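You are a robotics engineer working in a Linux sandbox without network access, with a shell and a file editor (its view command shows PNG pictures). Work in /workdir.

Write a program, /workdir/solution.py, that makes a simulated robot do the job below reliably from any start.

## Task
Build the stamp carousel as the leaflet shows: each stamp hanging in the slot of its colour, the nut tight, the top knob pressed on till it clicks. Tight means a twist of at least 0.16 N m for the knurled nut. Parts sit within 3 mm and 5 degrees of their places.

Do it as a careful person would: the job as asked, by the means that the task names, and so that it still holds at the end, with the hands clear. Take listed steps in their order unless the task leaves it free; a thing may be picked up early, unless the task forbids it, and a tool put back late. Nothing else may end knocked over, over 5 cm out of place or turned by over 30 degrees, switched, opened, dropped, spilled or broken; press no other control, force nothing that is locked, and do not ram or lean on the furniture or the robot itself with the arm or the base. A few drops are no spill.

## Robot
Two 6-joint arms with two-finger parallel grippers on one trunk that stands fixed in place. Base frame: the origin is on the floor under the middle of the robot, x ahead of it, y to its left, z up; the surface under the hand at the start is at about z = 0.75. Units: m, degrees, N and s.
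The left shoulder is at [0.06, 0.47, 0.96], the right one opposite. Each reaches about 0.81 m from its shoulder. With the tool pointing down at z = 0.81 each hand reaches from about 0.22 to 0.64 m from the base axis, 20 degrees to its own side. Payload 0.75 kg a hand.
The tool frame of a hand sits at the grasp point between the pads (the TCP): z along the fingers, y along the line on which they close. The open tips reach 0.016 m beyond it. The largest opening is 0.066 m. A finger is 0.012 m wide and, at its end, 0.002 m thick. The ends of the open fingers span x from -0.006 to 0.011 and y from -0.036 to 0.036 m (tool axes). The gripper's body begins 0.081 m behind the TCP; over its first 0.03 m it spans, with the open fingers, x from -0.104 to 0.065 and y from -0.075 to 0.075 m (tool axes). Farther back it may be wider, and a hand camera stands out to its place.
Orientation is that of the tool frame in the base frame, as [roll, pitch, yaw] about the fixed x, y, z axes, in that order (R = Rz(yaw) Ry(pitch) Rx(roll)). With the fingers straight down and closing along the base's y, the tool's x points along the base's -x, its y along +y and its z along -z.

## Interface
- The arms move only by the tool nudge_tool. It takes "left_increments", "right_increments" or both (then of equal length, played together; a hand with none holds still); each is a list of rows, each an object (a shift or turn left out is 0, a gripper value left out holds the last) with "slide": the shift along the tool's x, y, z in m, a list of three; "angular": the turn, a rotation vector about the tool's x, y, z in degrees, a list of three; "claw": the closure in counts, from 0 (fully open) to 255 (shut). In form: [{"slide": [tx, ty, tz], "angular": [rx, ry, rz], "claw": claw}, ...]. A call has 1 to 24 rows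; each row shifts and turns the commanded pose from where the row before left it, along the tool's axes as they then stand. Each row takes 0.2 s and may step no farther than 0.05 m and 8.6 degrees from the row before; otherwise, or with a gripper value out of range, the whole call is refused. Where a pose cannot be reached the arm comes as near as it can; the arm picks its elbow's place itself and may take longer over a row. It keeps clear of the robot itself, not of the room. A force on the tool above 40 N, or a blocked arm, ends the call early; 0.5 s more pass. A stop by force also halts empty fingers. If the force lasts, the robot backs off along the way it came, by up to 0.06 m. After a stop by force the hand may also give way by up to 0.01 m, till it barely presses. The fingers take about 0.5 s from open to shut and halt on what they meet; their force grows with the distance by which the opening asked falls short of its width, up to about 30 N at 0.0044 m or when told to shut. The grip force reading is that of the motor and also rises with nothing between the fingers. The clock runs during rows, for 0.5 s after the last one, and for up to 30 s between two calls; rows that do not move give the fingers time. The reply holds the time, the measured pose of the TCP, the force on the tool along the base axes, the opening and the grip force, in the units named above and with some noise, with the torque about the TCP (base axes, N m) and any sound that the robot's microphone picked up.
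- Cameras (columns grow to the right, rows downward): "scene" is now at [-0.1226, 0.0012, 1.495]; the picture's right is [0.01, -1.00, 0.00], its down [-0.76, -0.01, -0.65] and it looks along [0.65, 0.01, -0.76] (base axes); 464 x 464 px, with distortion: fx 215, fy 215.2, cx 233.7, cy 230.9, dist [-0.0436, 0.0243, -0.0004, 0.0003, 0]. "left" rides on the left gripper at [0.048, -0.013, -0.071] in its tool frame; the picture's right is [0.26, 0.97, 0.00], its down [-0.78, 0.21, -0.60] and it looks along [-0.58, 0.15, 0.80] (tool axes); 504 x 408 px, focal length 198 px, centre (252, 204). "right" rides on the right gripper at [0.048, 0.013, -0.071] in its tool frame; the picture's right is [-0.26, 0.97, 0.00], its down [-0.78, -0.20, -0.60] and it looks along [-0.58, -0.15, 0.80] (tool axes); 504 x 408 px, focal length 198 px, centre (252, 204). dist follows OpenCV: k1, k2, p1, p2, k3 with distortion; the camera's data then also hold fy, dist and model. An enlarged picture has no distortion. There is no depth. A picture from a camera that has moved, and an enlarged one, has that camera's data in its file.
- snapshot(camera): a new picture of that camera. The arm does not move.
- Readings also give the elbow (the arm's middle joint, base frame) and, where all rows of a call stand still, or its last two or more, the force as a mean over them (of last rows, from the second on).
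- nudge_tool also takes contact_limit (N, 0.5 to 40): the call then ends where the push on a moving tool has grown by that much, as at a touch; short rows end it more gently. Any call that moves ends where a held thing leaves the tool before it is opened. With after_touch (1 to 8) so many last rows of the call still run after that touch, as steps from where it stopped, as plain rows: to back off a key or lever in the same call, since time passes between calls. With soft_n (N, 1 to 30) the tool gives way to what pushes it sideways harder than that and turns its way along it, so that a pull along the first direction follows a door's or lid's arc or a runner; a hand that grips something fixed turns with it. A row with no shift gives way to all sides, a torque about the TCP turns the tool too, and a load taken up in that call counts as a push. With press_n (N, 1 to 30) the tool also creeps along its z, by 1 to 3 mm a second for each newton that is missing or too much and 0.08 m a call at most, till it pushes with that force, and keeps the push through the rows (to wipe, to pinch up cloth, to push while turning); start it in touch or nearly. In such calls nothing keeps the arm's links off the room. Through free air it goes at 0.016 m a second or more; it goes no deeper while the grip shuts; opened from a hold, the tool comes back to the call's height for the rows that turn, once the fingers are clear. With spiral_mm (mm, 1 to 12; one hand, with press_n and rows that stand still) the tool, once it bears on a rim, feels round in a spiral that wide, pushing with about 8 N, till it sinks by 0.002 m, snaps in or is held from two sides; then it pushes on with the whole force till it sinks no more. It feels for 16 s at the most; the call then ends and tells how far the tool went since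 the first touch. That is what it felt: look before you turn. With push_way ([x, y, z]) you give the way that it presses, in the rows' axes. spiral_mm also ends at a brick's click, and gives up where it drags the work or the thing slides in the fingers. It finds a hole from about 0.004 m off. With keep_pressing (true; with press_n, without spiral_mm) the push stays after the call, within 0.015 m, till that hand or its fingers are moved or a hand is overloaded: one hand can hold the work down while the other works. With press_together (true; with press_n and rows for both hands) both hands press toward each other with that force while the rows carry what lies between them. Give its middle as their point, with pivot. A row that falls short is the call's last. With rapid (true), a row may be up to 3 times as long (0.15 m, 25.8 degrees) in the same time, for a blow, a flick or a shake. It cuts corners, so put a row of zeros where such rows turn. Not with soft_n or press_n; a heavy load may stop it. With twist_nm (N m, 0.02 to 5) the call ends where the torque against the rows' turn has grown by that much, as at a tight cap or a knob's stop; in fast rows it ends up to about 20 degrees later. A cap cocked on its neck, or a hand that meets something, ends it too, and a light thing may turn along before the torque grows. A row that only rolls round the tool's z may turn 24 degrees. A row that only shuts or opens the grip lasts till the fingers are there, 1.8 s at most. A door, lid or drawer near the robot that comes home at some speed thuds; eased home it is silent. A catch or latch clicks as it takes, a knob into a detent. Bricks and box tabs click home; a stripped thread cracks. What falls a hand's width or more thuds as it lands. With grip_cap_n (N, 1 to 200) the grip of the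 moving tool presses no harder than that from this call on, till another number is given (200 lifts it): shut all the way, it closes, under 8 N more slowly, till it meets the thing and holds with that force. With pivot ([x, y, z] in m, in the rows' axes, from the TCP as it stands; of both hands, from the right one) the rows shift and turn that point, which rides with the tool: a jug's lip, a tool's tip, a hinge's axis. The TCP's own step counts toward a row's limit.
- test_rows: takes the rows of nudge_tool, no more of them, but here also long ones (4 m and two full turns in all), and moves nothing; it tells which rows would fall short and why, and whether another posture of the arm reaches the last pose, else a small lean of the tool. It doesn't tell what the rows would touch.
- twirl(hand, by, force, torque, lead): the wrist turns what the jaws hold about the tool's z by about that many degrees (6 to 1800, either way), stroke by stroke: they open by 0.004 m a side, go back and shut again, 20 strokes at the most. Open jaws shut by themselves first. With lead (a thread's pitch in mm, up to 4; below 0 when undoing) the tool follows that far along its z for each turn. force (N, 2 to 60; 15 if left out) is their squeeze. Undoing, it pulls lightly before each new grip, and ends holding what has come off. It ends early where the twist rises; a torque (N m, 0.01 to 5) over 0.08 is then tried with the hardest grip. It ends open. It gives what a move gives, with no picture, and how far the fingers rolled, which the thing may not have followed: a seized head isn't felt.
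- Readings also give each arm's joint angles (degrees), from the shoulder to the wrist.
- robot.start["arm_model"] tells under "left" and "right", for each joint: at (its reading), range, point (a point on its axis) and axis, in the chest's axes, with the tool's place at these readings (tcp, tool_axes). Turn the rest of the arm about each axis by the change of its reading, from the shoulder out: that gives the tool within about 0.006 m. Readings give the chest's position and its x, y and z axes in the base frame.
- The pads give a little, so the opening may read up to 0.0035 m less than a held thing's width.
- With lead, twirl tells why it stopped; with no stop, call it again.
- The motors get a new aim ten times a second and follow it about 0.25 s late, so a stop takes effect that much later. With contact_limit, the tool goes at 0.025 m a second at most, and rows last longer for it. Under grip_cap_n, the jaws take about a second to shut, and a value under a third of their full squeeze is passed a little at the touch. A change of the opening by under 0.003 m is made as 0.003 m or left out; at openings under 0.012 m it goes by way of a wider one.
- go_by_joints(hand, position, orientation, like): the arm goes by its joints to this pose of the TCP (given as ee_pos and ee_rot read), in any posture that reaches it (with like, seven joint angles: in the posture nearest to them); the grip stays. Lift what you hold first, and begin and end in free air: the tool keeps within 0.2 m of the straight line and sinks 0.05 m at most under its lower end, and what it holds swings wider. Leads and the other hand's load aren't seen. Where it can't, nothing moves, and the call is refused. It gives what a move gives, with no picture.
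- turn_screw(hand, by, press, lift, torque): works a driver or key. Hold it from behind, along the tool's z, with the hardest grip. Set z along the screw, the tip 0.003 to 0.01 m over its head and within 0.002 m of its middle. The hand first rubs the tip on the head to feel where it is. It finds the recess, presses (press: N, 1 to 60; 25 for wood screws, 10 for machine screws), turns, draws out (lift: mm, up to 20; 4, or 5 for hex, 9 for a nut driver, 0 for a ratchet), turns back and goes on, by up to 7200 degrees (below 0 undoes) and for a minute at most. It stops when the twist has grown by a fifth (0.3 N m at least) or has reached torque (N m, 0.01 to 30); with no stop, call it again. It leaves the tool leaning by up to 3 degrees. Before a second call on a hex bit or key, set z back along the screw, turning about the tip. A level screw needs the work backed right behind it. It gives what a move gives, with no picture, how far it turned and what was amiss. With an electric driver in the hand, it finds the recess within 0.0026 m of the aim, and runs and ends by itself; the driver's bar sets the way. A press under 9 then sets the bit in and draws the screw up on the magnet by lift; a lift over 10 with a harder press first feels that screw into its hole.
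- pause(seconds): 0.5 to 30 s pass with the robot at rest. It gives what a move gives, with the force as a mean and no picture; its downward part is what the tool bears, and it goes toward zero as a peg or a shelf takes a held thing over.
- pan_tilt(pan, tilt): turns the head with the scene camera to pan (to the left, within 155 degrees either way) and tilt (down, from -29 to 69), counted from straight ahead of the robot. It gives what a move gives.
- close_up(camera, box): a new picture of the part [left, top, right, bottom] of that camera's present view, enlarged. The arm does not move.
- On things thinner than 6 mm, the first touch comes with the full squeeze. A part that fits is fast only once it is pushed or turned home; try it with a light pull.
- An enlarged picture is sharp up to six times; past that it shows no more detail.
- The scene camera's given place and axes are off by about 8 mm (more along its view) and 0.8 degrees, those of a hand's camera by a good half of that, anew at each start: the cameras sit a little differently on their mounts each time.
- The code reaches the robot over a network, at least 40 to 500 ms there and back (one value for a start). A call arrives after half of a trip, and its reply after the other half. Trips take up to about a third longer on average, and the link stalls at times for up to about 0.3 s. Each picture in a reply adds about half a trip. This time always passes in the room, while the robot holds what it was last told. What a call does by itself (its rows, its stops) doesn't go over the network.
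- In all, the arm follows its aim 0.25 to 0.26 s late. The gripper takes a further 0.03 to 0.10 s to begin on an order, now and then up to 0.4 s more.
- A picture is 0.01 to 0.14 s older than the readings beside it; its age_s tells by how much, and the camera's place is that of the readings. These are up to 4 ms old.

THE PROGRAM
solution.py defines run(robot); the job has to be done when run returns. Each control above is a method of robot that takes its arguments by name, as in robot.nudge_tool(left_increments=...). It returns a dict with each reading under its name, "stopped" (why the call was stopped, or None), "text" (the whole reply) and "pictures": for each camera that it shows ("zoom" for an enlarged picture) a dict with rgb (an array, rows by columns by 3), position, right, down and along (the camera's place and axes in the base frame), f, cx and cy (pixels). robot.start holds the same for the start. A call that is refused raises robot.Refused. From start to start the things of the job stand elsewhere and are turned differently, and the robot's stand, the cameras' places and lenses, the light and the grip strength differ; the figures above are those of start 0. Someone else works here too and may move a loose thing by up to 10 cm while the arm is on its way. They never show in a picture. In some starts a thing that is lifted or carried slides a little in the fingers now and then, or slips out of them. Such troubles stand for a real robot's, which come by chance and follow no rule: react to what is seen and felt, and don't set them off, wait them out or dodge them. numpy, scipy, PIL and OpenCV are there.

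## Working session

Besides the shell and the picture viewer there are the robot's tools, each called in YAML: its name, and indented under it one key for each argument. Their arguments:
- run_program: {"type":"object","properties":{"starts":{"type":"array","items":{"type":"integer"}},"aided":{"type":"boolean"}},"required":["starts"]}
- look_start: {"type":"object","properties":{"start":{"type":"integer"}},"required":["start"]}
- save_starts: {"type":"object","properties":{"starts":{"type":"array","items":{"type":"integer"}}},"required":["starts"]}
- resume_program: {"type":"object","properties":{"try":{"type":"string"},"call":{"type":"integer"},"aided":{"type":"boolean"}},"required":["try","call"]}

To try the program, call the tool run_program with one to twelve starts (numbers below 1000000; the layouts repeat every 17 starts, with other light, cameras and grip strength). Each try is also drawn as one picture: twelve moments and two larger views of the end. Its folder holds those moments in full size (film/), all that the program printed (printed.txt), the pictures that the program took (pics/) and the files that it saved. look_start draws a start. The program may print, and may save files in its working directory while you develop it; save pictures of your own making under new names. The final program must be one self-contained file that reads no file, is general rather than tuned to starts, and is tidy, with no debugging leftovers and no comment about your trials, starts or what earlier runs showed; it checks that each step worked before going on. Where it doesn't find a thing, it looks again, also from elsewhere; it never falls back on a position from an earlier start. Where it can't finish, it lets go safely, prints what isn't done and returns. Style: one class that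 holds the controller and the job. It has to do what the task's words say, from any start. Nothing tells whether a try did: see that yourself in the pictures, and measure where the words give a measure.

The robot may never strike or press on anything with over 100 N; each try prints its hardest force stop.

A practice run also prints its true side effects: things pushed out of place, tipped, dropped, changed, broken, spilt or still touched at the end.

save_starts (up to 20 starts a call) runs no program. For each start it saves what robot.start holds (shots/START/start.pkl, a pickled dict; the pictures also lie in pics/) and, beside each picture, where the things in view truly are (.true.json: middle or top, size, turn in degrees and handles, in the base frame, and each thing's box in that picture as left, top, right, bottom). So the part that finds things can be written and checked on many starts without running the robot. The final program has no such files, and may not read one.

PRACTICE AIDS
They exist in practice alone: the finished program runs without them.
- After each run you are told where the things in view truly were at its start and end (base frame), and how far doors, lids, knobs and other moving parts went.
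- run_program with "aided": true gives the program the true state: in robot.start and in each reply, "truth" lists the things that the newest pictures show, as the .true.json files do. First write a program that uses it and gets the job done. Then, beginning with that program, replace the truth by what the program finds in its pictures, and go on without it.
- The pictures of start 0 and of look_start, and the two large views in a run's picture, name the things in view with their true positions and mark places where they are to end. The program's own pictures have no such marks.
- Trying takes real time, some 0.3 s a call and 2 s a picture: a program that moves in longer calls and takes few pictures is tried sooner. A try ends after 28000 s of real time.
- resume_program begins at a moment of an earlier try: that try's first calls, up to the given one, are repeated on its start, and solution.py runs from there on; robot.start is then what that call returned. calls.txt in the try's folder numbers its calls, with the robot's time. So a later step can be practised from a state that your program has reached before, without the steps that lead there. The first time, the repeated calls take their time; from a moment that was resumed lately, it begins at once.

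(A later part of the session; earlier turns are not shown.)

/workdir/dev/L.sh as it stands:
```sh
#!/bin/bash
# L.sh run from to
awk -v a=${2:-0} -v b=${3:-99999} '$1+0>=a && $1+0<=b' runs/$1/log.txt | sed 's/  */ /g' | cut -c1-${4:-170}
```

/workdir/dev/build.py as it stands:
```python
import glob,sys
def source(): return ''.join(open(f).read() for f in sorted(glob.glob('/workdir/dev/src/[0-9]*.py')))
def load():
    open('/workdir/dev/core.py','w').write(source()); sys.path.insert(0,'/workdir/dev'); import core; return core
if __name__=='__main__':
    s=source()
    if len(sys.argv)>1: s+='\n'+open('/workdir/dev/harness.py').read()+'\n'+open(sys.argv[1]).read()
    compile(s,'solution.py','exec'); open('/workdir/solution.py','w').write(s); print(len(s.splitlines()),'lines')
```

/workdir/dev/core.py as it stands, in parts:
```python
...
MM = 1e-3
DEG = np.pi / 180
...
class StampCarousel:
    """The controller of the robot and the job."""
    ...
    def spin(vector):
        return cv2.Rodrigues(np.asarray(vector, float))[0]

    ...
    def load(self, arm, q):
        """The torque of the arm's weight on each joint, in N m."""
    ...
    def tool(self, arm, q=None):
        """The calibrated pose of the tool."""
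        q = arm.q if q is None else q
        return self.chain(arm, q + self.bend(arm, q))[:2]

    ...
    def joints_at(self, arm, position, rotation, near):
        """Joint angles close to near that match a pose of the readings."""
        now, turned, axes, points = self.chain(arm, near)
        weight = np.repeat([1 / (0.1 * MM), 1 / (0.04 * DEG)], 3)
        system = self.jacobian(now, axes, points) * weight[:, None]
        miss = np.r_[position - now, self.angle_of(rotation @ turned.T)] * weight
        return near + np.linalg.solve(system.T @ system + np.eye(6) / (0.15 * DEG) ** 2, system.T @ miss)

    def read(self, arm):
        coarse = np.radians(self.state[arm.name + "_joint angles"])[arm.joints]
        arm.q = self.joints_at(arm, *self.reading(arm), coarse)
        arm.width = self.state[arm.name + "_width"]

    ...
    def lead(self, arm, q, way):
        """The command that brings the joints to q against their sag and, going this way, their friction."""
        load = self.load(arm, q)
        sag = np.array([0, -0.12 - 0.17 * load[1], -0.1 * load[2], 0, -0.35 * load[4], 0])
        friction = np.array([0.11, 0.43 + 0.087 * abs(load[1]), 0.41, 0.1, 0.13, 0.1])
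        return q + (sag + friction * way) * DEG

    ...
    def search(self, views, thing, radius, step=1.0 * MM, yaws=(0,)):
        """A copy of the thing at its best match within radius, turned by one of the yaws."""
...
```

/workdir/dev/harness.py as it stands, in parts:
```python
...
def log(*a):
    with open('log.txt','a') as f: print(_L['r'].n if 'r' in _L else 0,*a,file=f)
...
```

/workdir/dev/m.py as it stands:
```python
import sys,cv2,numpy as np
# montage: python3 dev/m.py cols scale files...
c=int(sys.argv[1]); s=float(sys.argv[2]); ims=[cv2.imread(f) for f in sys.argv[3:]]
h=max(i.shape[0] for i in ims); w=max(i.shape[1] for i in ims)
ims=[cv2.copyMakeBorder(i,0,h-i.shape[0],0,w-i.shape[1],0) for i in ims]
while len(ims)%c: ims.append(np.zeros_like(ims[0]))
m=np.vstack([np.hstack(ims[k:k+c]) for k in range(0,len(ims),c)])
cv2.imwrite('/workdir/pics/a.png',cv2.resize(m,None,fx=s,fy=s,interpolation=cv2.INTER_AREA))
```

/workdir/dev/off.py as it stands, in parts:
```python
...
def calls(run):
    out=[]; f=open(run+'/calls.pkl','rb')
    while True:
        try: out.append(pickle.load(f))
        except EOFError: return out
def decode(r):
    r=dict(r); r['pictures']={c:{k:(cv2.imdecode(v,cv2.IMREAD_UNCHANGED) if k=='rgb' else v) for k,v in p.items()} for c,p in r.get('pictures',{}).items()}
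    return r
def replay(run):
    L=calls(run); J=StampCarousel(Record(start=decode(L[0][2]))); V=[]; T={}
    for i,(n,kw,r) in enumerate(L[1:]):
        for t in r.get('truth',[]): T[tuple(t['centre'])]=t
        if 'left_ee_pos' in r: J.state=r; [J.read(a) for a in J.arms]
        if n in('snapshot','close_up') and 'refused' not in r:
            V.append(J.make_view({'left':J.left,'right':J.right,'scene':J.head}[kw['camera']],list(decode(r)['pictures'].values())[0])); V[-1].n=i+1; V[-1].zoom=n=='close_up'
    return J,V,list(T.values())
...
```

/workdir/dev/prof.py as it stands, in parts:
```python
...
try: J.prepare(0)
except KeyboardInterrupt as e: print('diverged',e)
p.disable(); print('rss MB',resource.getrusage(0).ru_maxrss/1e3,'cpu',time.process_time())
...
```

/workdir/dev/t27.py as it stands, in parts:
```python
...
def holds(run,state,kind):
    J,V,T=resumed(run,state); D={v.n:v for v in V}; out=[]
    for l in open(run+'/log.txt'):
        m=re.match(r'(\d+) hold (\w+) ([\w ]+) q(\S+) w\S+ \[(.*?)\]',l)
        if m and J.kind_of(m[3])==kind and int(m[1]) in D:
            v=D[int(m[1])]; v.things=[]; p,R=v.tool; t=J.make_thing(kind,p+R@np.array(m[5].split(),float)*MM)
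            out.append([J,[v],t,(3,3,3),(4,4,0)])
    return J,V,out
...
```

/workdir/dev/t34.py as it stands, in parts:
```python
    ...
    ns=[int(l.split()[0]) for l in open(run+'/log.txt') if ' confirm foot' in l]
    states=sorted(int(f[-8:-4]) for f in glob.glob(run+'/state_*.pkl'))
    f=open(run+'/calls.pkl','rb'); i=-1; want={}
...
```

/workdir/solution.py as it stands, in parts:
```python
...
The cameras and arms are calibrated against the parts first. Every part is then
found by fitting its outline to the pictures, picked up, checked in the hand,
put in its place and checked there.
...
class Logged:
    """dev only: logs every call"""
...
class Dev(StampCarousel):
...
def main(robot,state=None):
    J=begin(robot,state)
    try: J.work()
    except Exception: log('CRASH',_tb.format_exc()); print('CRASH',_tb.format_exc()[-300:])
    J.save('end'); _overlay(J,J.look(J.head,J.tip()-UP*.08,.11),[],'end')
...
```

View /workdir/pics/a.png

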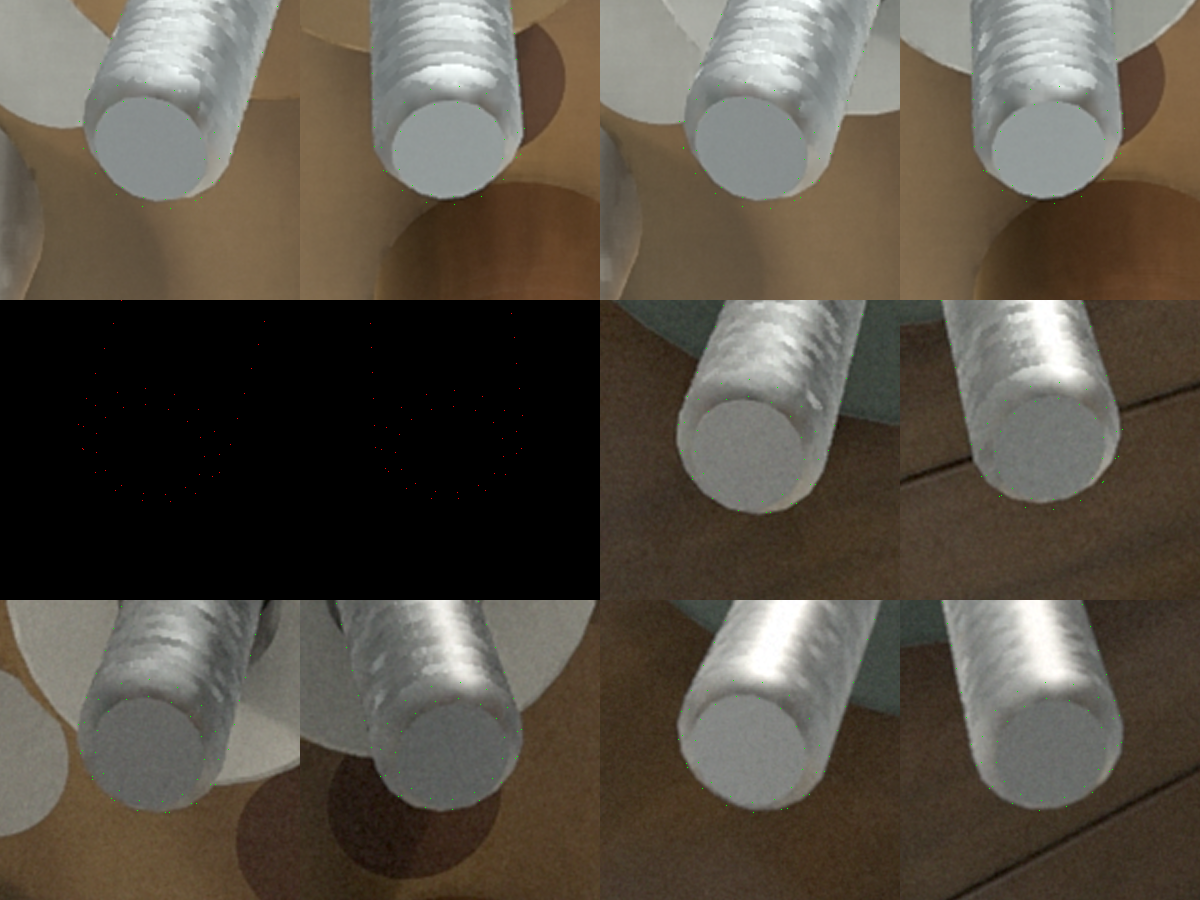

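```bash
cd /workdir/dev; cat > t36.py <<'E'
from off import *
run,state,a,b=sys.argv[1],int(sys.argv[2]),int(sys.argv[3]),int(sys.argv[4]); run='/workdir/runs/'+run
d=pickle.load(open(f'{run}/state_{state:04d}.pkl','rb'))
J=StampCarousel.__new__(StampCarousel); vars(J).update(d)
f=open(run+'/calls.pkl','rb'); i=-1
while i<b:
    name,kw,r=pickle.load(f); i+=1
    if i<=state or 'left_ee_pos' not in r: continue
    J.state=r; [J.read(x) for x in J.arms]
    for arm in J.arms:
        rows=kw.get(arm.name+'_increments')
        if name=='go_by_joints' and kw['hand']==arm.name: arm.command=np.array(kw['position']),Rotation.from_euler('xyz',kw['orientation'],degrees=True).as_matrix()
        if rows:
            p,R=arm.command
            for w in rows: p,R=p+R@np.array(w.get('slide',[0,0,0])),R@J.spin(np.array(w.get('angular',[0,0,0]))*DEG)
            arm.command=p,R; qc=arm.q
            for _ in range(4): qc=J.joints_at(arm,p,R,qc)
            if i>=a: print(i,len(rows),'q',arm.q/DEG,'cmd-lead0',(qc-J.lead(arm,arm.q,0))/DEG,'tool',J.tool(arm)[0]/MM,'w%.1f'%(arm.width/MM),np.array(r[arm.name+'_ft_force']))
E
OMP_NUM_THREADS=1 python3 t36.py 033_start3 952 1083 1132
```

```text
1083 15 q [37.86 46.57 41.97 -6.61 82.14 45.  ] cmd-lead0 [ 0.11  1.22 -0.23 -0.05  0.2   0.26] tool [536.11 132.07 933.12] w44.3 [-20.1  16.5  -4.2]
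1085 3 q [37.87 46.52 42.76 -6.4  81.88 44.98] cmd-lead0 [ 0.2  -1.38  0.15 -0.08  0.05  0.31] tool [534.28 132.48 929.17] w44.3 [ 24.8 -18.3   3. ]
1086 4 q [37.93 46.33 41.63 -6.49 82.61 45.07] cmd-lead0 [ 0.15 -1.1   0.08 -0.18 -0.13  0.19] tool [535.14 131.45 937.22] w44.3 [11.  -8.1 -2.6]
1087 4 q [37.92 46.12 43.54 -6.48 81.47 45.07] cmd-lead0 [ 0.09 -1.1  -0.3  -0.19  0.25  0.24] tool [533.33 132.87 929.11] w44.3 [ 23.9 -18.7   2.6]
1088 4 q [37.9  46.52 41.9  -6.41 82.2  45.01] cmd-lead0 [ 0.12  1.21 -0.22 -0.25  0.25  0.25] tool [535.51 131.16 933.91] w44.3 [-19.8  16.   -4.4]
1089 4 q [37.94 46.33 42.91 -6.54 81.92 45.06] cmd-lead0 [ 0.11 -1.31  0.24 -0.13 -0.11  0.24] tool [533.69 132.6  930.29] w44.3 [ 24.3 -18.    2. ]
1090 4 q [37.91 46.41 42.04 -6.48 82.23 45.03] cmd-lead0 [ 0.05  1.23 -0.15 -0.13  0.11  0.23] tool [535.2  131.57 934.22] w44.3 [-17.2  14.   -3.4]
1091 4 q [37.95 46.45 42.87 -6.55 81.86 45.08] cmd-lead0 [ 0.1  -1.38  0.26 -0.13 -0.08  0.23] tool [533.9  132.38 929.3 ] w44.3 [ 24.1 -18.5   2.1]
1092 2 q [37.98 46.34 43.12 -6.54 81.55 45.03] cmd-lead0 [ 0.06 -1.28  0.04 -0.13  0.21  0.28] tool [533.89 131.9  929.17] w28.2 [ 17.6 -14.3   0.1]
1093 10 q [36.66 43.62 48.21 -2.55 76.82 19.02] cmd-lead0 [-0.1  -0.78  0.28  0.08  0.36 -0.08] tool [533.28 131.69 928.86] w28.2 [ 8.3 -7.   0.2]
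1094 10 q [35.34 43.11 49.16  1.68 76.   -7.26] cmd-lead0 [-0.3   1.21 -0.26  0.06  0.24 -0.7 ] tool [532.29 131.15 928.65] w28.2 [ 2.4 -3.1  4.4]
1095 10 q [ 33.96  44.69  46.27   5.82  78.87 -34.41] cmd-lead0 [-0.4   1.41 -0.14 -0.08  0.06 -0.28] tool [532.02 130.92 928.4 ] w28.2 [-14.5   8.   -0.3]
1096 7 q [ 33.28  46.57  42.81   7.82  82.1  -50.11] cmd-lead0 [-0.45  1.5  -0.31 -0.17  0.18 -0.13] tool [531.94 130.79 928.26] w28.2 [-23.6  11.5   0.3]
1097 2 q [ 33.27  46.71  42.48   7.87  82.37 -50.11] cmd-lead0 [ 0.03 -0.59  0.59 -0.1  -0.35  0.23] tool [531.96 130.69 928.57] w28.2 [11.5 -7.5 -0.1]
1098 2 q [ 33.25  46.72  43.02   7.62  82.13 -50.08] cmd-lead0 [ 0.05 -0.62  0.09  0.15 -0.14  0.2 ] tool [531.71 132.1  925.42] w44.3 [ 20.3 -13.2   2.7]
1099 15 q [38.   46.44 42.24 -6.63 82.02 45.15] cmd-lead0 [ 0.06  1.16 -0.07 -0.04  0.09  0.15] tool [535.01 131.19 933.03] w44.3 [ 3.9 -2.9  3.9]
1101 3 q [37.99 46.25 43.2  -6.57 81.9  45.23] cmd-lead0 [-0.07 -1.36  0.25  0.1  -0.24  0.09] tool [532.81 132.79 929.53] w44.3 [ 24.2 -18.6   2.3]
1102 4 q [37.98 46.13 42.4  -6.5  82.19 45.2 ] cmd-lead0 [-0.06  1.2  -0.22 -0.05  0.   -0.12] tool [534.13 131.67 935.14] w44.3 [-18.8  14.9  -5.6]
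1103 4 q [37.96 46.2  42.58 -6.5  82.08 45.21] cmd-lead0 [-0.03 -0.18  0.88 -0.17 -0.48  0.07] tool [534.02 131.97 933.46] w44.3 [ 6.8 -5.4  2.2]
1104 4 q [37.98 46.04 43.95 -6.57 81.23 45.19] cmd-lead0 [-0.01 -1.2  -0.19 -0.1   0.16  0.14] tool [532.75 132.96 927.73] w44.3 [ 16.  -11.9  -0.9]
1105 4 q [37.97 46.16 42.65 -6.51 81.91 45.22] cmd-lead0 [-0.04  1.32 -0.35 -0.05  0.17 -0.03] tool [534.24 131.65 933.45] w44.3 [-19.   14.8  -4.2]
1106 4 q [37.97 46.19 43.33 -6.5  81.77 45.21] cmd-lead0 [-0.03 -1.32  0.23 -0.17 -0.21  0.02] tool [532.83 132.77 929.43] w44.3 [ 23.8 -18.8   2.6]
1107 4 q [37.97 46.21 42.39 -6.5  82.15 45.2 ] cmd-lead0 [-0.04  1.27 -0.14 -0.16  0.   -0.09] tool [534.26 131.63 934.36] w44.3 [-15.4  11.3  -2.1]
1108 2 q [37.99 46.45 41.95 -6.72 82.55 45.23] cmd-lead0 [-0.06  1.05  0.25  0.05 -0.37 -0.12] tool [534.55 132.05 934.28] w28.2 [ 7.1 -5.   8.8]
1109 10 q [36.73 42.87 48.59 -2.76 76.4  19.68] cmd-lead0 [-0.14 -0.25  0.35  0.28  0.53 -0.72] tool [533.64 131.47 934.51] w28.2 [ 23.9 -16.4   5.2]
1110 10 q [35.31 42.14 49.97  1.82 75.46 -7.52] cmd-lead0 [-0.26  1.96 -0.66 -0.08  0.56 -0.45] tool [531.69 131.33 934.09] w28.2 [-17.7  12.3   0.2]
1111 10 q [ 34.06  43.79  46.99   5.81  78.47 -34.18] cmd-lead0 [-0.48  2.09 -0.38 -0.07  0.2  -0.51] tool [530.87 130.5  933.67] w28.2 [-15.1   7.2   4.5]
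1112 7 q [ 33.38  45.9   43.07   7.9   82.18 -50.06] cmd-lead0 [-0.52  1.89 -0.02 -0.26 -0.19 -0.21] tool [530.49 130.17 933.56] w28.2 [-4.5  1.4  9. ]
1113 2 q [ 33.39  45.76  43.28   7.87  82.07 -49.87] cmd-lead0 [ 0.02 -0.37  0.15 -0.02 -0.02  0.04] tool [530.29 130.37 933.85] w28.2 [ 6.4 -4.8 -1.5]
1114 2 q [ 33.39  45.74  43.3    7.87  82.08 -49.86] cmd-lead0 [ 0.01 -0.35  0.13 -0.02 -0.03  0.04] tool [530.2  130.37 933.96] w44.3 [ 6.7 -4.9 -0.5]
1115 15 q [38.03 46.48 42.17 -6.6  82.28 45.38] cmd-lead0 [ 0.06  0.88  0.51 -0.07 -0.42 -0.04] tool [534.21 131.29 932.85] w44.3 [-19.7  15.7  -4.6]
1117 3 q [38.09 45.46 44.65 -6.6  81.1  45.41] cmd-lead0 [-0.01 -1.43  0.5   0.05 -0.26 -0.14] tool [530.83 133.1  929.74] w44.3 [ 22.9 -17.1   1. ]
1118 4 q [38.01 45.23 44.41 -6.46 81.01 45.35] cmd-lead0 [-0.08 -1.21 -0.18 -0.08  0.05 -0.12] tool [532.04 132.67 933.37] w44.3 [ 0.2 -0.4 -7.3]
1119 4 q [38.06 45.25 45.1  -6.53 80.78 45.39] cmd-lead0 [ 0.05 -1.38  0.37 -0.15 -0.11 -0.02] tool [530.63 133.4  929.34] w44.3 [ 23.  -18.1   2.9]
1120 4 q [38.03 45.05 43.73 -6.53 81.55 45.37] cmd-lead0 [-0.07 -1.05  0.51 -0.15 -0.33 -0.16] tool [532.47 132.35 938.84] w44.3 [-4.3  2.9 -6.3]
1121 4 q [38.04 44.98 45.73 -6.6  80.5  45.43] cmd-lead0 [ 0.   -1.26  0.1  -0.09 -0.06 -0.03] tool [530.03 134.4  928.66] w44.3 [ 2.8 -0.9 -5.5]
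1122 4 q [38.06 45.   44.8  -6.61 80.88 45.44] cmd-lead0 [-0.    1.45 -0.55  0.07  0.29 -0.2 ] tool [531.38 133.06 933.61] w44.3 [-17.   13.4  -2.8]
1123 4 q [38.08 45.1  45.63 -6.6  80.49 45.37] cmd-lead0 [-0.08  1.3  -0.29  0.06  0.2  -0.11] tool [530.05 133.89 928.07] w44.3 [-19.4  15.6  -3.1]
1124 2 q [38.11 45.34 45.15 -6.52 80.78 45.37] cmd-lead0 [-0.11  1.07  0.16 -0.01 -0.07 -0.11] tool [530.13 133.11 928.16] w28.2 [-17.7  14.8  -0.6]
1125 10 q [36.88 42.62 50.12 -2.81 76.   19.43] cmd-lead0 [-0.22 -0.77  0.32  0.33  0.22 -0.42] tool [529.63 132.8  928.45] w28.2 [ 22.1 -17.7   3. ]
1126 10 q [35.3  42.   51.3   1.95 74.89 -8.09] cmd-lead0 [-0.18  1.32 -0.54 -0.21  0.45  0.12] tool [529.15 132.74 928.17] w28.2 [-19.2  12.1   0. ]
1127 10 q [ 33.96  43.44  48.68   5.94  77.54 -34.44] cmd-lead0 [-0.33  1.62 -0.5  -0.19  0.38 -0.33] tool [529.   132.49 928.03] w28.2 [-19.2  10.2  -0.2]
1128 7 q [ 33.37  45.59  44.7    7.66  81.3  -50.13] cmd-lead0 [-0.46  1.32  0.07 -0.01 -0.13 -0.25] tool [529.03 132.29 927.83] w28.2 [-22.7  11.9   0.3]
1129 2 q [ 33.36  45.66  44.54   7.72  81.45 -50.13] cmd-lead0 [ 0.03 -0.49  0.43 -0.09 -0.23  0.23] tool [529.   132.21 928.02] w28.2 [ 3.5 -1.8 -0.7]
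1130 2 q [ 33.36  45.58  44.61   7.72  81.48 -50.13] cmd-lead0 [ 0.03 -0.41  0.36 -0.09 -0.26  0.23] tool [528.74 132.39 928.34] w44.3 [-3.5  2.3 -3.6]
1131 15 q [38.03 45.21 44.74 -6.49 80.87 45.12] cmd-lead0 [ 0.13  1.19 -0.23 -0.2   0.09  0.34] tool [531.43 132.9  931.79] w44.3 [-16.7  15.4  -3.9]
```

```bash
cd /workdir/dev; cat > t37.py <<'E'
from off import *
out=[]
for st in (0,1,2,3,5,6,7,8,9,11):
    run=f'/workdir/runs/033_start{st}'; f=open(run+'/calls.pkl','rb'); J=StampCarousel(Record(start=decode(pickle.load(f)[2]))); i=0
    while True:
        try: name,kw,r=pickle.load(f); i+=1
        except EOFError: break
        if 'left_ee_pos' not in r: continue
        J.state=r; [J.read(x) for x in J.arms]
        for arm in J.arms:
            rows=kw.get(arm.name+'_increments')
            if name=='go_by_joints' and kw['hand']==arm.name: arm.command=np.array(kw['position']),Rotation.from_euler('xyz',kw['orientation'],degrees=True).as_matrix()
            if rows:
                p,R=arm.command; P=[(p,R)]
                for w in rows:
                    p,R=p+R@np.array(w.get('slide',[0,0,0])),R@J.spin(np.array(w.get('angular',[0,0,0]))*DEG)
                    if 'angular' in w: P.append((p,R))
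                arm.command=p,R
                if len(P)<3 or 'angular' in rows[-1] or r['stopped']: continue
                Q=[]
                for p,R in P[-3:]:
                    qc=arm.q
                    for _ in range(4): qc=J.joints_at(arm,p,R,qc)
                    Q.append(qc)
                out.append((st,arm.name=='left',i,arm.q/DEG,(Q[2]-Q[1])/DEG,(Q[1]-Q[0])/DEG,(Q[2]-J.lead(arm,arm.q,0))/DEG,J.load(arm,arm.q),arm.width))
pickle.dump(out,open('fric2.pkl','wb')); print(len(out))
E
OMP_NUM_THREADS=1 python3 t37.py; cat > t38.py <<'E'
import pickle,numpy as np
np.set_printoptions(suppress=True,precision=2,linewidth=220)
D=pickle.load(open('fric2.pkl','rb')); st,left,i,q,d1,d0,res,load,w=[np.array(x) for x in zip(*D)]
F=np.c_[np.full(len(q),.11),.43+.087*np.abs(load[:,1]),np.full(len(q),.41),np.full((len(q),3),[.1,.13,.1])]
for j in (0,1,2,4):
    print('joint',j)
    ok=(np.abs(d1[:,j])>.1)&(d1[:,j]*d0[:,j]>0)
    e=res[:,j]*np.sign(d1[:,j])-F[:,j]
    for lo,hi in((.1,.25),(.25,.5),(.5,1),(1,2),(2,9)):
        k=ok&(np.abs(d1[:,j])>lo)&(np.abs(d1[:,j])<hi)
        print('  speed',lo,hi,*['%+d: n%d med %.2f mad %.2f'%(s,(k&(d1[:,j]*s>0)).sum(),np.median(e[k&(d1[:,j]*s>0)]),np.median(np.abs(e[k&(d1[:,j]*s>0)]-np.median(e[k&(d1[:,j]*s>0)])))) for s in(1,-1)],sep='  ')
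    for s in np.unique(st):
        print('  start',s,*[' '.join('%5.2f(%3d)'%(np.median(e[k]),k.sum()) if k.sum()>2 else '          ' for k in [ok&(st==s)&(left==l)&(d1[:,j]*g>0)&(np.abs(d1[:,j])<1.5) for g in(1,-1)]) for l in(1,0)],sep=' | ') if j in(1,2) else 0
E
python3 t38.py
```

```text
Traceback (most recent call last):
  File "/workdir/dev/t37.py", line 4, in <module>
    run=f'/workdir/runs/033_start{st}'; f=open(run+'/calls.pkl','rb'); J=StampCarousel(Record(start=decode(pickle.load(f)[2]))); i=0
                                                                         ~~~~~~~~~~~~~^^^^^^^^^^^^^^^^^^^^^^^^^^^^^^^^^^^^^^^^^
  File "/workdir/dev/core.py", line 97, in __init__
    self.troubles = (RuntimeError, ValueError, LookupError, cv2.error, robot.Refused)
                                                                       ^^^^^^^^^^^^^
AttributeError: 'types.SimpleNamespace' object has no attribute 'Refused'
Traceback (most recent call last):
  File "/workdir/dev/t38.py", line 3, in <module>
    D=pickle.load(open('fric2.pkl','rb')); st,left,i,q,d1,d0,res,load,w=[np.array(x) for x in zip(*D)]
                  ~~~~^^^^^^^^^^^^^^^^^^
FileNotFoundError: [Errno 2] No such file or directory: 'fric2.pkl'
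```

```bash
cd /workdir/dev; sed -i 's/Record(start=decode(pickle.load(f)\[2\]))/Record(start=decode(pickle.load(f)[2]),Refused=OSError)/' t37.py; sed -i 's/Record(start=decode(L\[0\]\[2\]))/Record(start=decode(L[0][2]),Refused=OSError)/' off.py; OMP_NUM_THREADS=1 python3 t37.py; python3 t38.py
```

```text
2125
joint 0
  speed  0.1  0.25  +1: n95 med 0.03 mad 0.05  -1: n162 med 0.09 mad 0.11
  speed  0.25  0.5  +1: n73 med 0.02 mad 0.05  -1: n53 med 0.02 mad 0.05
  speed  0.5  1  +1: n55 med 0.02 mad 0.06  -1: n29 med 0.00 mad 0.03
  speed  1  2  +1: n60 med 0.03 mad 0.07  -1: n56 med 0.04 mad 0.07
  speed  2  9  +1: n84 med 0.03 mad 0.08  -1: n157 med 0.07 mad 0.11
joint 1
  speed  0.1  0.25  +1: n98 med 0.08 mad 0.12  -1: n54 med -0.07 mad 0.28
  speed  0.25  0.5  +1: n330 med 0.10 mad 0.13  -1: n168 med 0.09 mad 0.11
  speed  0.5  1  +1: n433 med 0.08 mad 0.11  -1: n183 med 0.09 mad 0.11
  speed  1  2  +1: n295 med 0.07 mad 0.12  -1: n32 med 0.08 mad 0.13
  speed  2  9  +1: n169 med 0.05 mad 0.12  -1: n136 med 0.15 mad 0.13
  start | 0 |  0.16(  5)            |  0.02( 11)  0.09(  7)
  start | 1 |  0.14( 18)  0.09(  6) |  0.05( 90)  0.11( 42)
  start | 2 | -0.02( 13)  0.07(  4) |  0.09( 65)  0.09( 27)
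  start | 3 |  0.10(234)  0.07( 71) |  0.21( 56)  0.13( 40)
  start | 5 |  0.15( 14)  0.02(  6) |  0.16( 86)  0.13( 36)
  start | 6 |  0.07( 17)  0.11(  5) |  0.10(115)  0.16( 47)
  start | 7 |  0.03(154)  0.08( 40) |  0.06( 24)  0.01( 14)
  start | 8 |  0.08(  6)            |  0.09( 13)  0.15(  9)
  start | 9 |  0.08(  6)            |  0.06( 10) -0.09( 12)
  start | 11 |  0.06( 17)  0.15(  4) |  0.04( 95) -0.00( 45)
joint 2
  speed  0.1  0.25  +1: n175 med -0.05 mad 0.15  -1: n119 med -0.01 mad 0.14
  speed  0.25  0.5  +1: n179 med -0.03 mad 0.19  -1: n103 med -0.07 mad 0.16
  speed  0.5  1  +1: n188 med -0.08 mad 0.21  -1: n247 med -0.02 mad 0.21
  speed  1  2  +1: n275 med -0.01 mad 0.18  -1: n221 med 0.03 mad 0.24
  speed  2  9  +1: n197 med 0.00 mad 0.17  -1: n126 med 0.11 mad 0.19
  start | 0 |                       |  0.03( 14) -0.05(  7)
  start | 1 | -0.15( 15) -0.15(  4) |  0.05( 69)  0.06( 47)
  start | 2 | -0.03( 10)  0.06(  3) | -0.03( 45)  0.08( 39)
  start | 3 | -0.09(121) -0.11(182) | -0.13( 55) -0.05( 27)
  start | 5 | -0.40( 11) -0.13(  7) | -0.06( 50)  0.02( 51)
  start | 6 |  0.13( 12)  0.10(  5) | -0.12( 74) -0.03( 41)
  start | 7 |  0.03( 80)  0.10(100) |  0.06( 28)  0.21( 10)
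  start | 8 |  0.01(  3) -0.00(  3) | -0.10( 17)  0.15(  3)
  start | 9 |             0.05(  3) | -0.05( 23)  0.01(  3)
  start | 11 | -0.15( 14) -0.07(  7) | -0.04( 78) -0.04( 53)
joint 4
  speed  0.1  0.25  +1: n81 med 0.04 mad 0.13  -1: n43 med -0.13 mad 0.15
  speed  0.25  0.5  +1: n111 med 0.00 mad 0.17  -1: n135 med -0.05 mad 0.22
  speed  0.5  1  +1: n338 med 0.04 mad 0.17  -1: n301 med 0.04 mad 0.18
  speed  1  2  +1: n250 med 0.08 mad 0.18  -1: n288 med 0.07 mad 0.18
  speed  2  9  +1: n152 med 0.06 mad 0.16  -1: n270 med 0.05 mad 0.17
```

```bash
cd /workdir; dev/L.sh 033_start3 283 389 190 | grep -v -E "stops so far|colour|>check" | head -70; echo ......; dev/L.sh 033_start3 585 640 190 | grep -v -E "stops so far|colour|>check| move | settle " | head -40
```

```text
283 move [515.4 184.7 803.7] [-0.6 -0.2 2.1] F [ 1.4 -0.2 -7.8]
283 SAVE before hang large disc t=648 cpu=130
286 confirm large disc q0.84 [-0.5 -0.4 0.2] [1.8 3. ] yaw -0.7
286 slots left 8 [2, 3, 4, 5] [('red', -90, 0.94, 1.1), ('orange', -30, 0.97, 2.0), ('purple', -150, 0.82, 2.3)]
286 >slide_in left large disc 2 8
286 >shift_aside yellow left 8
286 >free_spot yellow 0.04
288 <free_spot [395.8 -18. 752. ]
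288 PICK right yellow 2 [ 534.1 -120.5 754.9]
292 confirm yellow q0.89 [-0. 0.1 0.1] [-0. 0.] yaw 0.0
293 settle [ 0.2 0.1 -0.6] -> [ 0.2 0.1 -0.6] 0
294 move [ 534.1 -120.4 755. ] [-4.1 -1.5 -9.6] F [11.3 6.8 14.6]
296 move [ 534.1 -120.4 773. ] [-1.2 -0.2 -1. ] F [17.1 11.4 -5.1]
296 TROUBLE the fingers do not get hold of the yellow | hang:1769 slide_in:1733 fetch:1478 shift_aside:1471 pick:1927 pick:1290 grasp:1320
296 >recover
298 move [ 536.6 -119. 872.2] [-0. -0.4 1.9] F [ 1.9 2.7 -7.2]
300 >foot_stays
301 <foot_stays True
304 confirm large disc q0.89 [ 0.1 -0.2 -0. ] [1.9 3.1] yaw -0.1
304 slots left 8 [1, 2, 3, 4, 5] [('red', -90, 0.93, 1.1), ('orange', -30, 0.95, 2.1), ('purple', -150, 0.82, 2.3)]
304 >slide_in left large disc 2 8
304 >shift_aside yellow left 8
304 >free_spot yellow 0.04
306 <free_spot [395.8 -18. 752. ]
306 PICK right yellow 2 [ 534.1 -120.4 755. ]
310 confirm yellow NONE
310 TROUBLE the yellow is not where it was | hang:1769 slide_in:1733 fetch:1478 shift_aside:1471 pick:1927 pick:1279 lose:1267
310 >recover
312 move [ 533. -123.8 897.1] [-0.8 -0.8 -1.2] F [15.9 12. -2.3]
313 >foot_stays
314 <foot_stays True
317 confirm large disc q0.85 [ 0.2 -0.1 -0.1] [1.9 3. ] yaw 0.0
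317 slots left 8 [1, 2, 3, 4, 5] [('red', -90, 0.94, 1.0), ('orange', -30, 0.96, 2.1), ('purple', -150, 0.82, 2.3)]
317 >slide_in left large disc 2 8
317 >find yellow
324 inspect yellow [ 534.1 -120.4 781. ] NONE
324 >scan [ 384.1 -270.4] [684.1 29.6]
343 inspect yellow [ 508.8 -104.3 781. ] q0.83 m0.81 [ 509.1 -103.9 780.2] 754.1 axis [ -0. 0. 100.]
343 >shift_aside yellow left 8
343 >free_spot yellow 0.04
346 <free_spot [395.8 -18. 752. ]
346 PICK right yellow 0 [ 509.1 -103.9 754.2]
350 confirm yellow q0.90 [-0. -0.1 0.4] [-0. -0.] yaw 0.0
351 settle [-0.9 0.8 -1.7] -> [-0.9 0.8 -1.7] 0
352 move [ 509.1 -104. 754.5] [ 0.2 1.4 -0.3] F [-2.3 -1.5 3.7]
354 settle [ 0.2 1.4 -0.3] -> [ 0.1 -0.2 -0.2] 2
356 move [ 509. -103.9 774.5] [-0.8 -0.9 -0. ] F [13.5 11.7 -4.3]
357 hold right yellow q0.74 w20.5 [ 3.4 -1. 56.8] d [ 0.7 -1. -0.4] [0.3 0. 0. ]
357 >put_down right [395.8 -18. ]
359 hold right yellow q0.86 w20.5 [ 3.5 -1. 56.5] d [ 0. -0. -0.3] [ 0.9 -0.3 -0. ]
360 move [395.8 -18. 748.5] [ 0.5 0.1 -5.8] F [-7.9 -8.8 8.6]
363 move [396.4 -18.6 789.6] [ 0.1 -0.1 1.2] F [-0.6 -0.6 -8.1]
363 PICK left yellow 8 [395.5 -18.1 755. ]
369 confirm yellow q0.91 [-1.3 -0.1 -0.4] [-0. 0.] yaw 0.0
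370 settle [-1. -1. -1.] -> [-1. -1. -1.] 0
371 move [394.2 -18.3 754.6] [-0.1 -0.9 0.5] F [ 1.9 -2.5 4.6]
373 settle [-0.1 -0.9 0.5] -> [ 0.6 -0.1 0.8] 2
375 move [393.5 -18.3 774.6] [-0.5 0.7 1.1] F [-0.3 -0.4 -8. ]
376 hold left yellow q0.72 w20.5 [ 7.2 1.1 55.7] d [-0.7 1.1 0.3] [-0.9 -0.3 0.1]
378 confirm large disc q0.85 [0.1 0.3 0.6] [1.8 2.9] yaw 0.0
379 hold left yellow q0.78 w20.5 [ 7.3 1.1 55.4] d [ 0.1 0.1 -0.2] [-0.1 -0. 0. ]
380 move [444.8 139.9 784.1] [ 0.3 0.1 -0.8] F [ 0.5 -1.1 5.5]
381 settle [-0.4 0.6 -1.1] -> [-0.4 0.6 -1.1] 0
382 move [470.6 137.2 783.4] [-0.2 0.3 -0.8] F [-13.2 9.2 0.8]
383 hold left yellow q0.77 w20.5 [ 7.3 1.1 55.4] d [ 0. -0.1 -0. ] [ 0.1 0. -0. ]
383 >swing left large disc 2 0.7989267769925554
384 move [480.6 136.2 783.2] [ 0. 1.1 -0.9] F [-13.8 9.4 0.3]
386 move [480.2 135.4 776.7] [ 0.6 0.3 -0.2] F [ 2.2 -1.7 5.1]
389 move [479.6 134.3 807.1] [-0.3 0.5 1.4] F [ 1.2 -1.4 -7.7]
389 SAVE before hang large disc t=888 cpu=147
......
590 confirm gray q0.79 [-0.8 -1.1 -0.8] [-0. 0.] yaw 0.0
598 hold left gray q0.44 w20.5 [15.6 0.8 60.5] d [-3.8 0.8 0.8] [-0.1 -3.8 0. ]
600 confirm small disc NONE
600 TROUBLE the small disc is not in its place | hang:1769 slide_in:1740 measure_disc:1683
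600 >recover
600 >empty left
600 >free_spot gray 0.32899999999999996
602 <free_spot [443.8 331. 752. ]
602 >put_down left [443.8 331. ] None
604 hold left gray q0.52 w20.5 [15.7 1.2 60.1] d [ 0.1 0.4 -0.4] [-0.2 1.8 0. ]
609 >foot_stays
610 <foot_stays True
613 confirm small disc q0.73 [ 0. -0.1 0.1] [ 0.2 -0.1] yaw 0.0
613 slots left 8 [0, 1, 2, 3, 4, 5] []
613 >slide_in left small disc 4 8
613 PICK left gray 8 [447.4 330.3 755. ]
616 confirm gray q0.92 [-5.7 0.9 -0. ] [ 0. -0.] yaw 0.0
621 hold left gray q0.75 w20.5 [ 7.7 0.8 57.4] d [-0.2 0.8 0.1] [-0.6 0.1 0.1]
623 confirm small disc q0.45 [ 0.4 -0.1 -0.5] [0.1 0. ] yaw 5.6
624 hold left gray q0.66 w20.5 [ 7.7 0.8 57.1] d [ 0.1 0. -0.4] [-0.1 -0.2 0. ]
634 hold left gray q0.71 w20.5 [ 7.7 0.8 57. ] d [ 0. -0. -0.1] [ 0. -0. -0.]
634 >swing left small disc 4 30.41671986380674
640 SAVE before hang small disc t=1385 cpu=158
```

```bash
cd /workdir; ls runs/033_start3/dbg | awk -F_ '$1+0>=564 && $1+0<=640' | tr '\n' ' '; dev/L.sh 033_start3 564 640 190 | grep -E " move | settle " | head -40; python3 dev/m.py 3 1 runs/033_start3/dbg/{0590,0598,0600,0613,0623,0634}*
```

```text
0564_post_small_disc.jpg 0567_confirm0_small_disc.jpg 0567_slots.jpg 0572_confirm0_gray.jpg 0578_hold_gray.jpg 0580_hold_gray.jpg 0590_confirm0_gray.jpg 0598_hold_gray.jpg 0600_confirm0_small_disc.jpg 0604_hold_gray.jpg 0613_confirm0_small_disc.jpg 0613_slots.jpg 0616_confirm0_gray.jpg 0621_hold_gray.jpg 0623_confirm0_small_disc.jpg 0624_hold_gray.jpg 0634_hold_gray.jpg 573 settle [ 0.6 0.1 -0.3] -> [ 0.6 0.1 -0.3] 0
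574 move [ 381.9 -254.4 754.6] [ 0.8 0.4 -0.5] F [2.2 1. 6.1]
575 settle [ 0.8 0.4 -0.5] -> [ 0.3 -0.1 -0. ] 1
577 move [ 381.8 -254.2 774.6] [ 0. -0.3 0.6] F [-1. -0.6 -9.3]
581 move [467.8 -30. 748.5] [-0.8 0.1 -5.1] F [ 2.1 3. 10.9]
584 move [468.9 -30.2 787.3] [0.3 0.5 1.3] F [-1.6 -0.4 -7.2]
591 settle [-0.3 -1.1 -0.9] -> [-0.3 -1.1 -0.9] 0
592 move [468. -31.3 754.2] [ 0.1 -1.2 0.2] F [-2.1 3. 3.3]
595 settle [ 0.1 -1.2 0.2] -> [-0.1 0.2 -1.3] 3
597 move [468.1 -31.2 774.2] [-0.6 0.5 1.6] F [ 5.6 -5.2 -6.6]
605 move [443.8 331. 748.5] [-3.2 0.8 -4.4] F [ 2.8 -1.7 13.1]
608 move [447. 330.7 787.5] [-0.3 1. 1. ] F [ 1.3 -0.8 -9.6]
617 settle [ 0.3 -0.2 -0.8] -> [ 0.3 -0.2 -0.8] 0
618 move [441.6 331.1 755. ] [ 0.8 -0.2 -0.5] F [ 1.8 -1.8 5.9]
618 settle [ 0.8 -0.2 -0.5] -> [ 0.8 -0.2 -0.5] 0
620 move [441.6 331. 775. ] [-0.2 0.2 1.4] F [ 1.2 0.1 -9.1]
625 move [474.6 176.9 850.1] [ 1.1 0.5 -0.5] F [2.5 0.2 5.7]
632 settle [-1.5 0.2 -1.1] -> [ 0.2 -0.4 -0.2] 6
633 move [495.7 161.8 850. ] [-0.7 -0.1 -1.1] F [-14. 10.1 -1.3]
635 move [503.8 155.9 850. ] [-0.4 0.7 -1.5] F [-16.6 12. -2.2]
637 move [495.5 134.3 843.5] [ 0.2 -0.2 -0.2] F [ 2.4 -3.2 8. ]
640 move [495.2 134.7 874.2] [-0.5 0.3 1.8] F [ 1.3 -1.1 -7.5]
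```

View /workdir/pics/a.png

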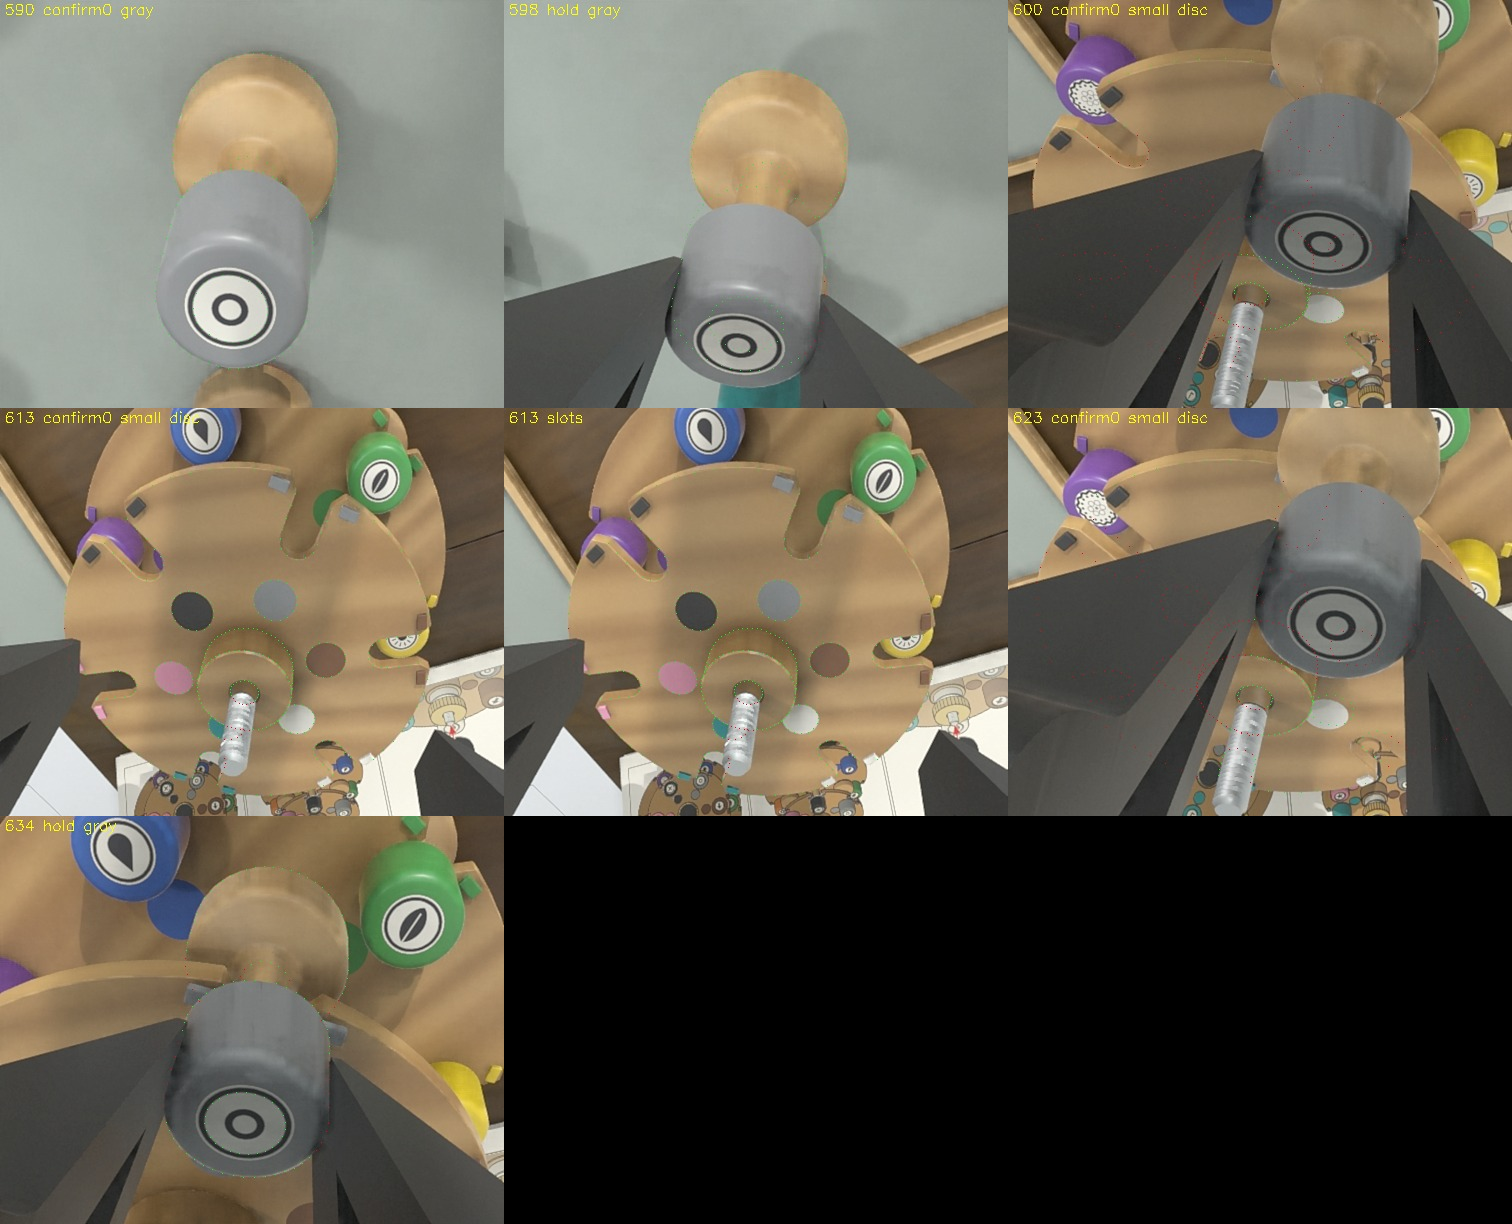

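```bash
cd /workdir; cat > /tmp/a.py <<'E'
import re,glob,numpy as np
for f in sorted(glob.glob('runs/033_start*/log.txt')):
    L=[l for l in open(f) if not re.search(r' move | settle |stops so far|colour',l)]
    out=[]
    for i,l in enumerate(L[1:-1],1):
        if re.search(r'confirm (small|large) disc',l) and ' hold ' in L[i-1] and 'disc' not in L[i-1]:
            m=re.search(r'(\w)\w+ disc q([\d.]+).*yaw (\S+)',l); out.append('%s%s/%s'%m.groups() if m else 'NONE')
    print(f[5:-8],*out)
    print('   low holds',[' '.join(l.split()[i] for i in(0,3,4,5)) for l in L if ' hold ' in l and float(re.search(r' q([\d.]+)',l)[1])<.58])
E
python3 /tmp/a.py
```

```text
033_start0
   low holds []
033_start1 l0.69/6.0 l0.69/-6.0 l0.88/-0.2 l0.85/-0.1 l0.89/-0.1 l0.83/-0.1 l0.84/-0.0Traceback (most recent call last):
  File "/tmp/a.py", line 9, in <module>
    print('   low holds',[' '.join(l.split()[i] for i in(0,3,4,5)) for l in L if ' hold ' in l and float(re.search(r' q([\d.]+)',l)[1])<.58])
                                                                                                         ~~~~~~~~~~~~~~~~~~~~~~~~~~^^^
TypeError: 'NoneType' object is not subscriptable
```

```bash
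cd /workdir; sed -i "s/for l in L if ' hold ' in l and/for l in L if re.match(r'\\\\d+ hold ',l) and/" /tmp/a.py; python3 /tmp/a.py
```

```text
033_start0
   low holds []
033_start1 l0.69/6.0 l0.69/-6.0 l0.88/-0.2 l0.85/-0.1 l0.89/-0.1 l0.83/-0.1 l0.84/-0.0
   low holds ['218 blue q0.36 w20.4']
033_start10
   low holds []
033_start11 l0.93/0.1 l0.87/-0.1 l0.92/-0.1 l0.91/-0.0 l0.91/-0.0 l0.85/-0.1
   low holds []
033_start2 l0.78/-0.3 l0.90/0.1 l0.93/0.1 l0.85/0.1 l0.87/0.1 l0.87/0.2
   low holds ['380 long sleeve q0.57']
033_start3 l0.83/0.1 l0.87/0.0 l0.82/-0.0 l0.85/0.0 l0.80/0.2 l0.87/0.2 NONE s0.45/5.6 s0.75/-0.1 s0.71/-0.3 s0.71/0.1 s0.78/-0.3 s0.80/-0.1
   low holds ['504 long sleeve q0.56', '598 gray q0.44 w20.5', '604 gray q0.52 w20.5', '945 washer q0.54 w22.3', '1380 knob q0.54 w24.2', '1389 knob q0.55 w24.2']
033_start5 l0.73/-0.1 l0.91/0.0 l0.88/0.0 l0.87/0.0 l0.91/-0.0 l0.89/-0.0
   low holds []
033_start6 l0.61/-0.0 l0.89/-1.0 l0.85/0.1 l0.90/0.1 l0.88/0.0
   low holds ['580 orange q0.57 w20.5']
033_start7 l0.66/4.0 l0.85/0.0 l0.90/-0.0 l0.88/0.0 l0.81/0.1 l0.82/0.1 s0.83/0.0 s0.72/0.1 s0.56/1.1 s0.74/0.1 s0.80/0.1 s0.76/0.4
   low holds ['140 short sleeve q0.54', '373 long sleeve q0.49', '388 long sleeve q0.56', '496 brown q0.57 w20.4', '619 black q0.57 w20.4']
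033_start8
   low holds []
033_start9
   low holds []
```

```bash
cd /workdir/dev; cat > rp.py <<'E'
"""replay a run with its own code from its first checkpoint; hooks may collect data"""
import sys,os,glob,pickle,importlib.util,tempfile,copy,cv2,numpy as np
class Refused(Exception): pass
class End(BaseException): pass
def decode(r):
    r=dict(r); r['pictures']={c:{k:(cv2.imdecode(v,cv2.IMREAD_UNCHANGED) if k=='rgb' else v) for k,v in p.items()} for c,p in r.get('pictures',{}).items()}
    return r
def replay(run,hook,first=None,last=10**9,base=0):
    run=os.path.abspath(run); spec=importlib.util.spec_from_file_location('sol',run+'/solution.py'); M=importlib.util.module_from_spec(spec); spec.loader.exec_module(M)
    states=sorted(glob.glob(run+'/state_*.pkl')); state=states[0] if first is None else [s for s in states if int(s[-8:-4])<=first][-1]
    n0=int(state[-8:-4]); f=open(run+'/calls.pkl','rb'); st=pickle.load(f)
    for _ in range(n0-base): pickle.load(f)
    os.chdir(tempfile.mkdtemp()); M._overlay=lambda *a:None; M.Dev.save=lambda *a:None
    class Fake:
        def __init__(s): s.start=st[2]; s.Refused=Refused; s.n=n0; s.start=decode(st[2])
        def __getattr__(s,name):
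            def g(**kw):
                try: n,k,r=pickle.load(f)
                except EOFError: raise End
                s.n+=1
                if n!=name or s.n>last: print('diverged' if n!=name else 'stop',s.n,n,name); raise End
                if 'refused' in r: raise Refused(r['refused'])
                return decode(r)
            return g
    M.Logged.put=lambda *a:None
    F=Fake(); hook(M,F)
    try: M.main(F,state)
    except End: pass
def slim(view):
    v=copy.copy(view); v.maps={}; v.eye='hand' if view.eye.name!='scene' else None; v.rgb=cv2.imencode('.png',view.rgb)[1]; return v
def full(v):
    v=copy.copy(v); v.maps={}; v.rgb=cv2.imdecode(v.rgb,-1); return v
E
cat > t39.py <<'E'
from rp import *
H=[];D=[]
for st in (1,2,3,5,6,7,11):
    def hook(M,F):
        mh,md=M.Dev.measure_hold,M.Dev.measure_disc
        def a(s,arm):
            h=copy.deepcopy(arm.held)
            try: return mh(s,arm)
            finally: H.append((st,F.n,h,slim(s.last),copy.deepcopy(arm.held)))
        def b(s,view,name):
            D.append((st,F.n,copy.deepcopy(s.things[name]),slim(view),any(x.held for x in s.arms))); return md(s,view,name)
        M.Dev.measure_hold,M.Dev.measure_disc=a,b
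    replay(f'/workdir/runs/033_start{st}',hook); print(st,len(H),len(D))
pickle.dump((H,D),open('/workdir/dev/holds.pkl','wb'))
E
time OMP_NUM_THREADS=1 python3 t39.py
```

```text
Not done: thread the long sleeve; thread the small disc; fill the small disc; thread the washer; tighten the nut; press on the knob
1 31 19
CRASH tilt) if tilt >= 0 else tilt
           ~~~~~~~~~~~~~^^^^^^^^^^^^^^^^^^^^^^^^^^^^^^^^^^^^^^^^^^^^^^^^^
  File "/workdir/runs/033_start2/solution.py", line 1226, in tilt_for
    return tilt
           ^^^^
UnboundLocalError: cannot access local variable 'tilt' where it is not associated with a value

2 57 34
The carousel is built.
3 140 66
Not done: thread the long sleeve; thread the small disc; fill the small disc; thread the washer; tighten the nut; press on the knob
5 167 83
Not done: fill the large disc; thread the long sleeve; thread the small disc; fill the small disc; thread the washer; tighten the nut; press on the knob
6 205 112
Not done: tighten the nut; press on the knob
7 265 140
CRASH ilt) if tilt >= 0 else tilt
           ~~~~~~~~~~~~~^^^^^^^^^^^^^^^^^^^^^^^^^^^^^^^^^^^^^^^^^^^^^^^^^
  File "/workdir/runs/033_start11/solution.py", line 1226, in tilt_for
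    return tilt
           ^^^^
UnboundLocalError: cannot access local variable 'tilt' where it is not associated with a value

11 304 163
real	3m24.100s
user	3m21.387s
sys	0m1.792s
```

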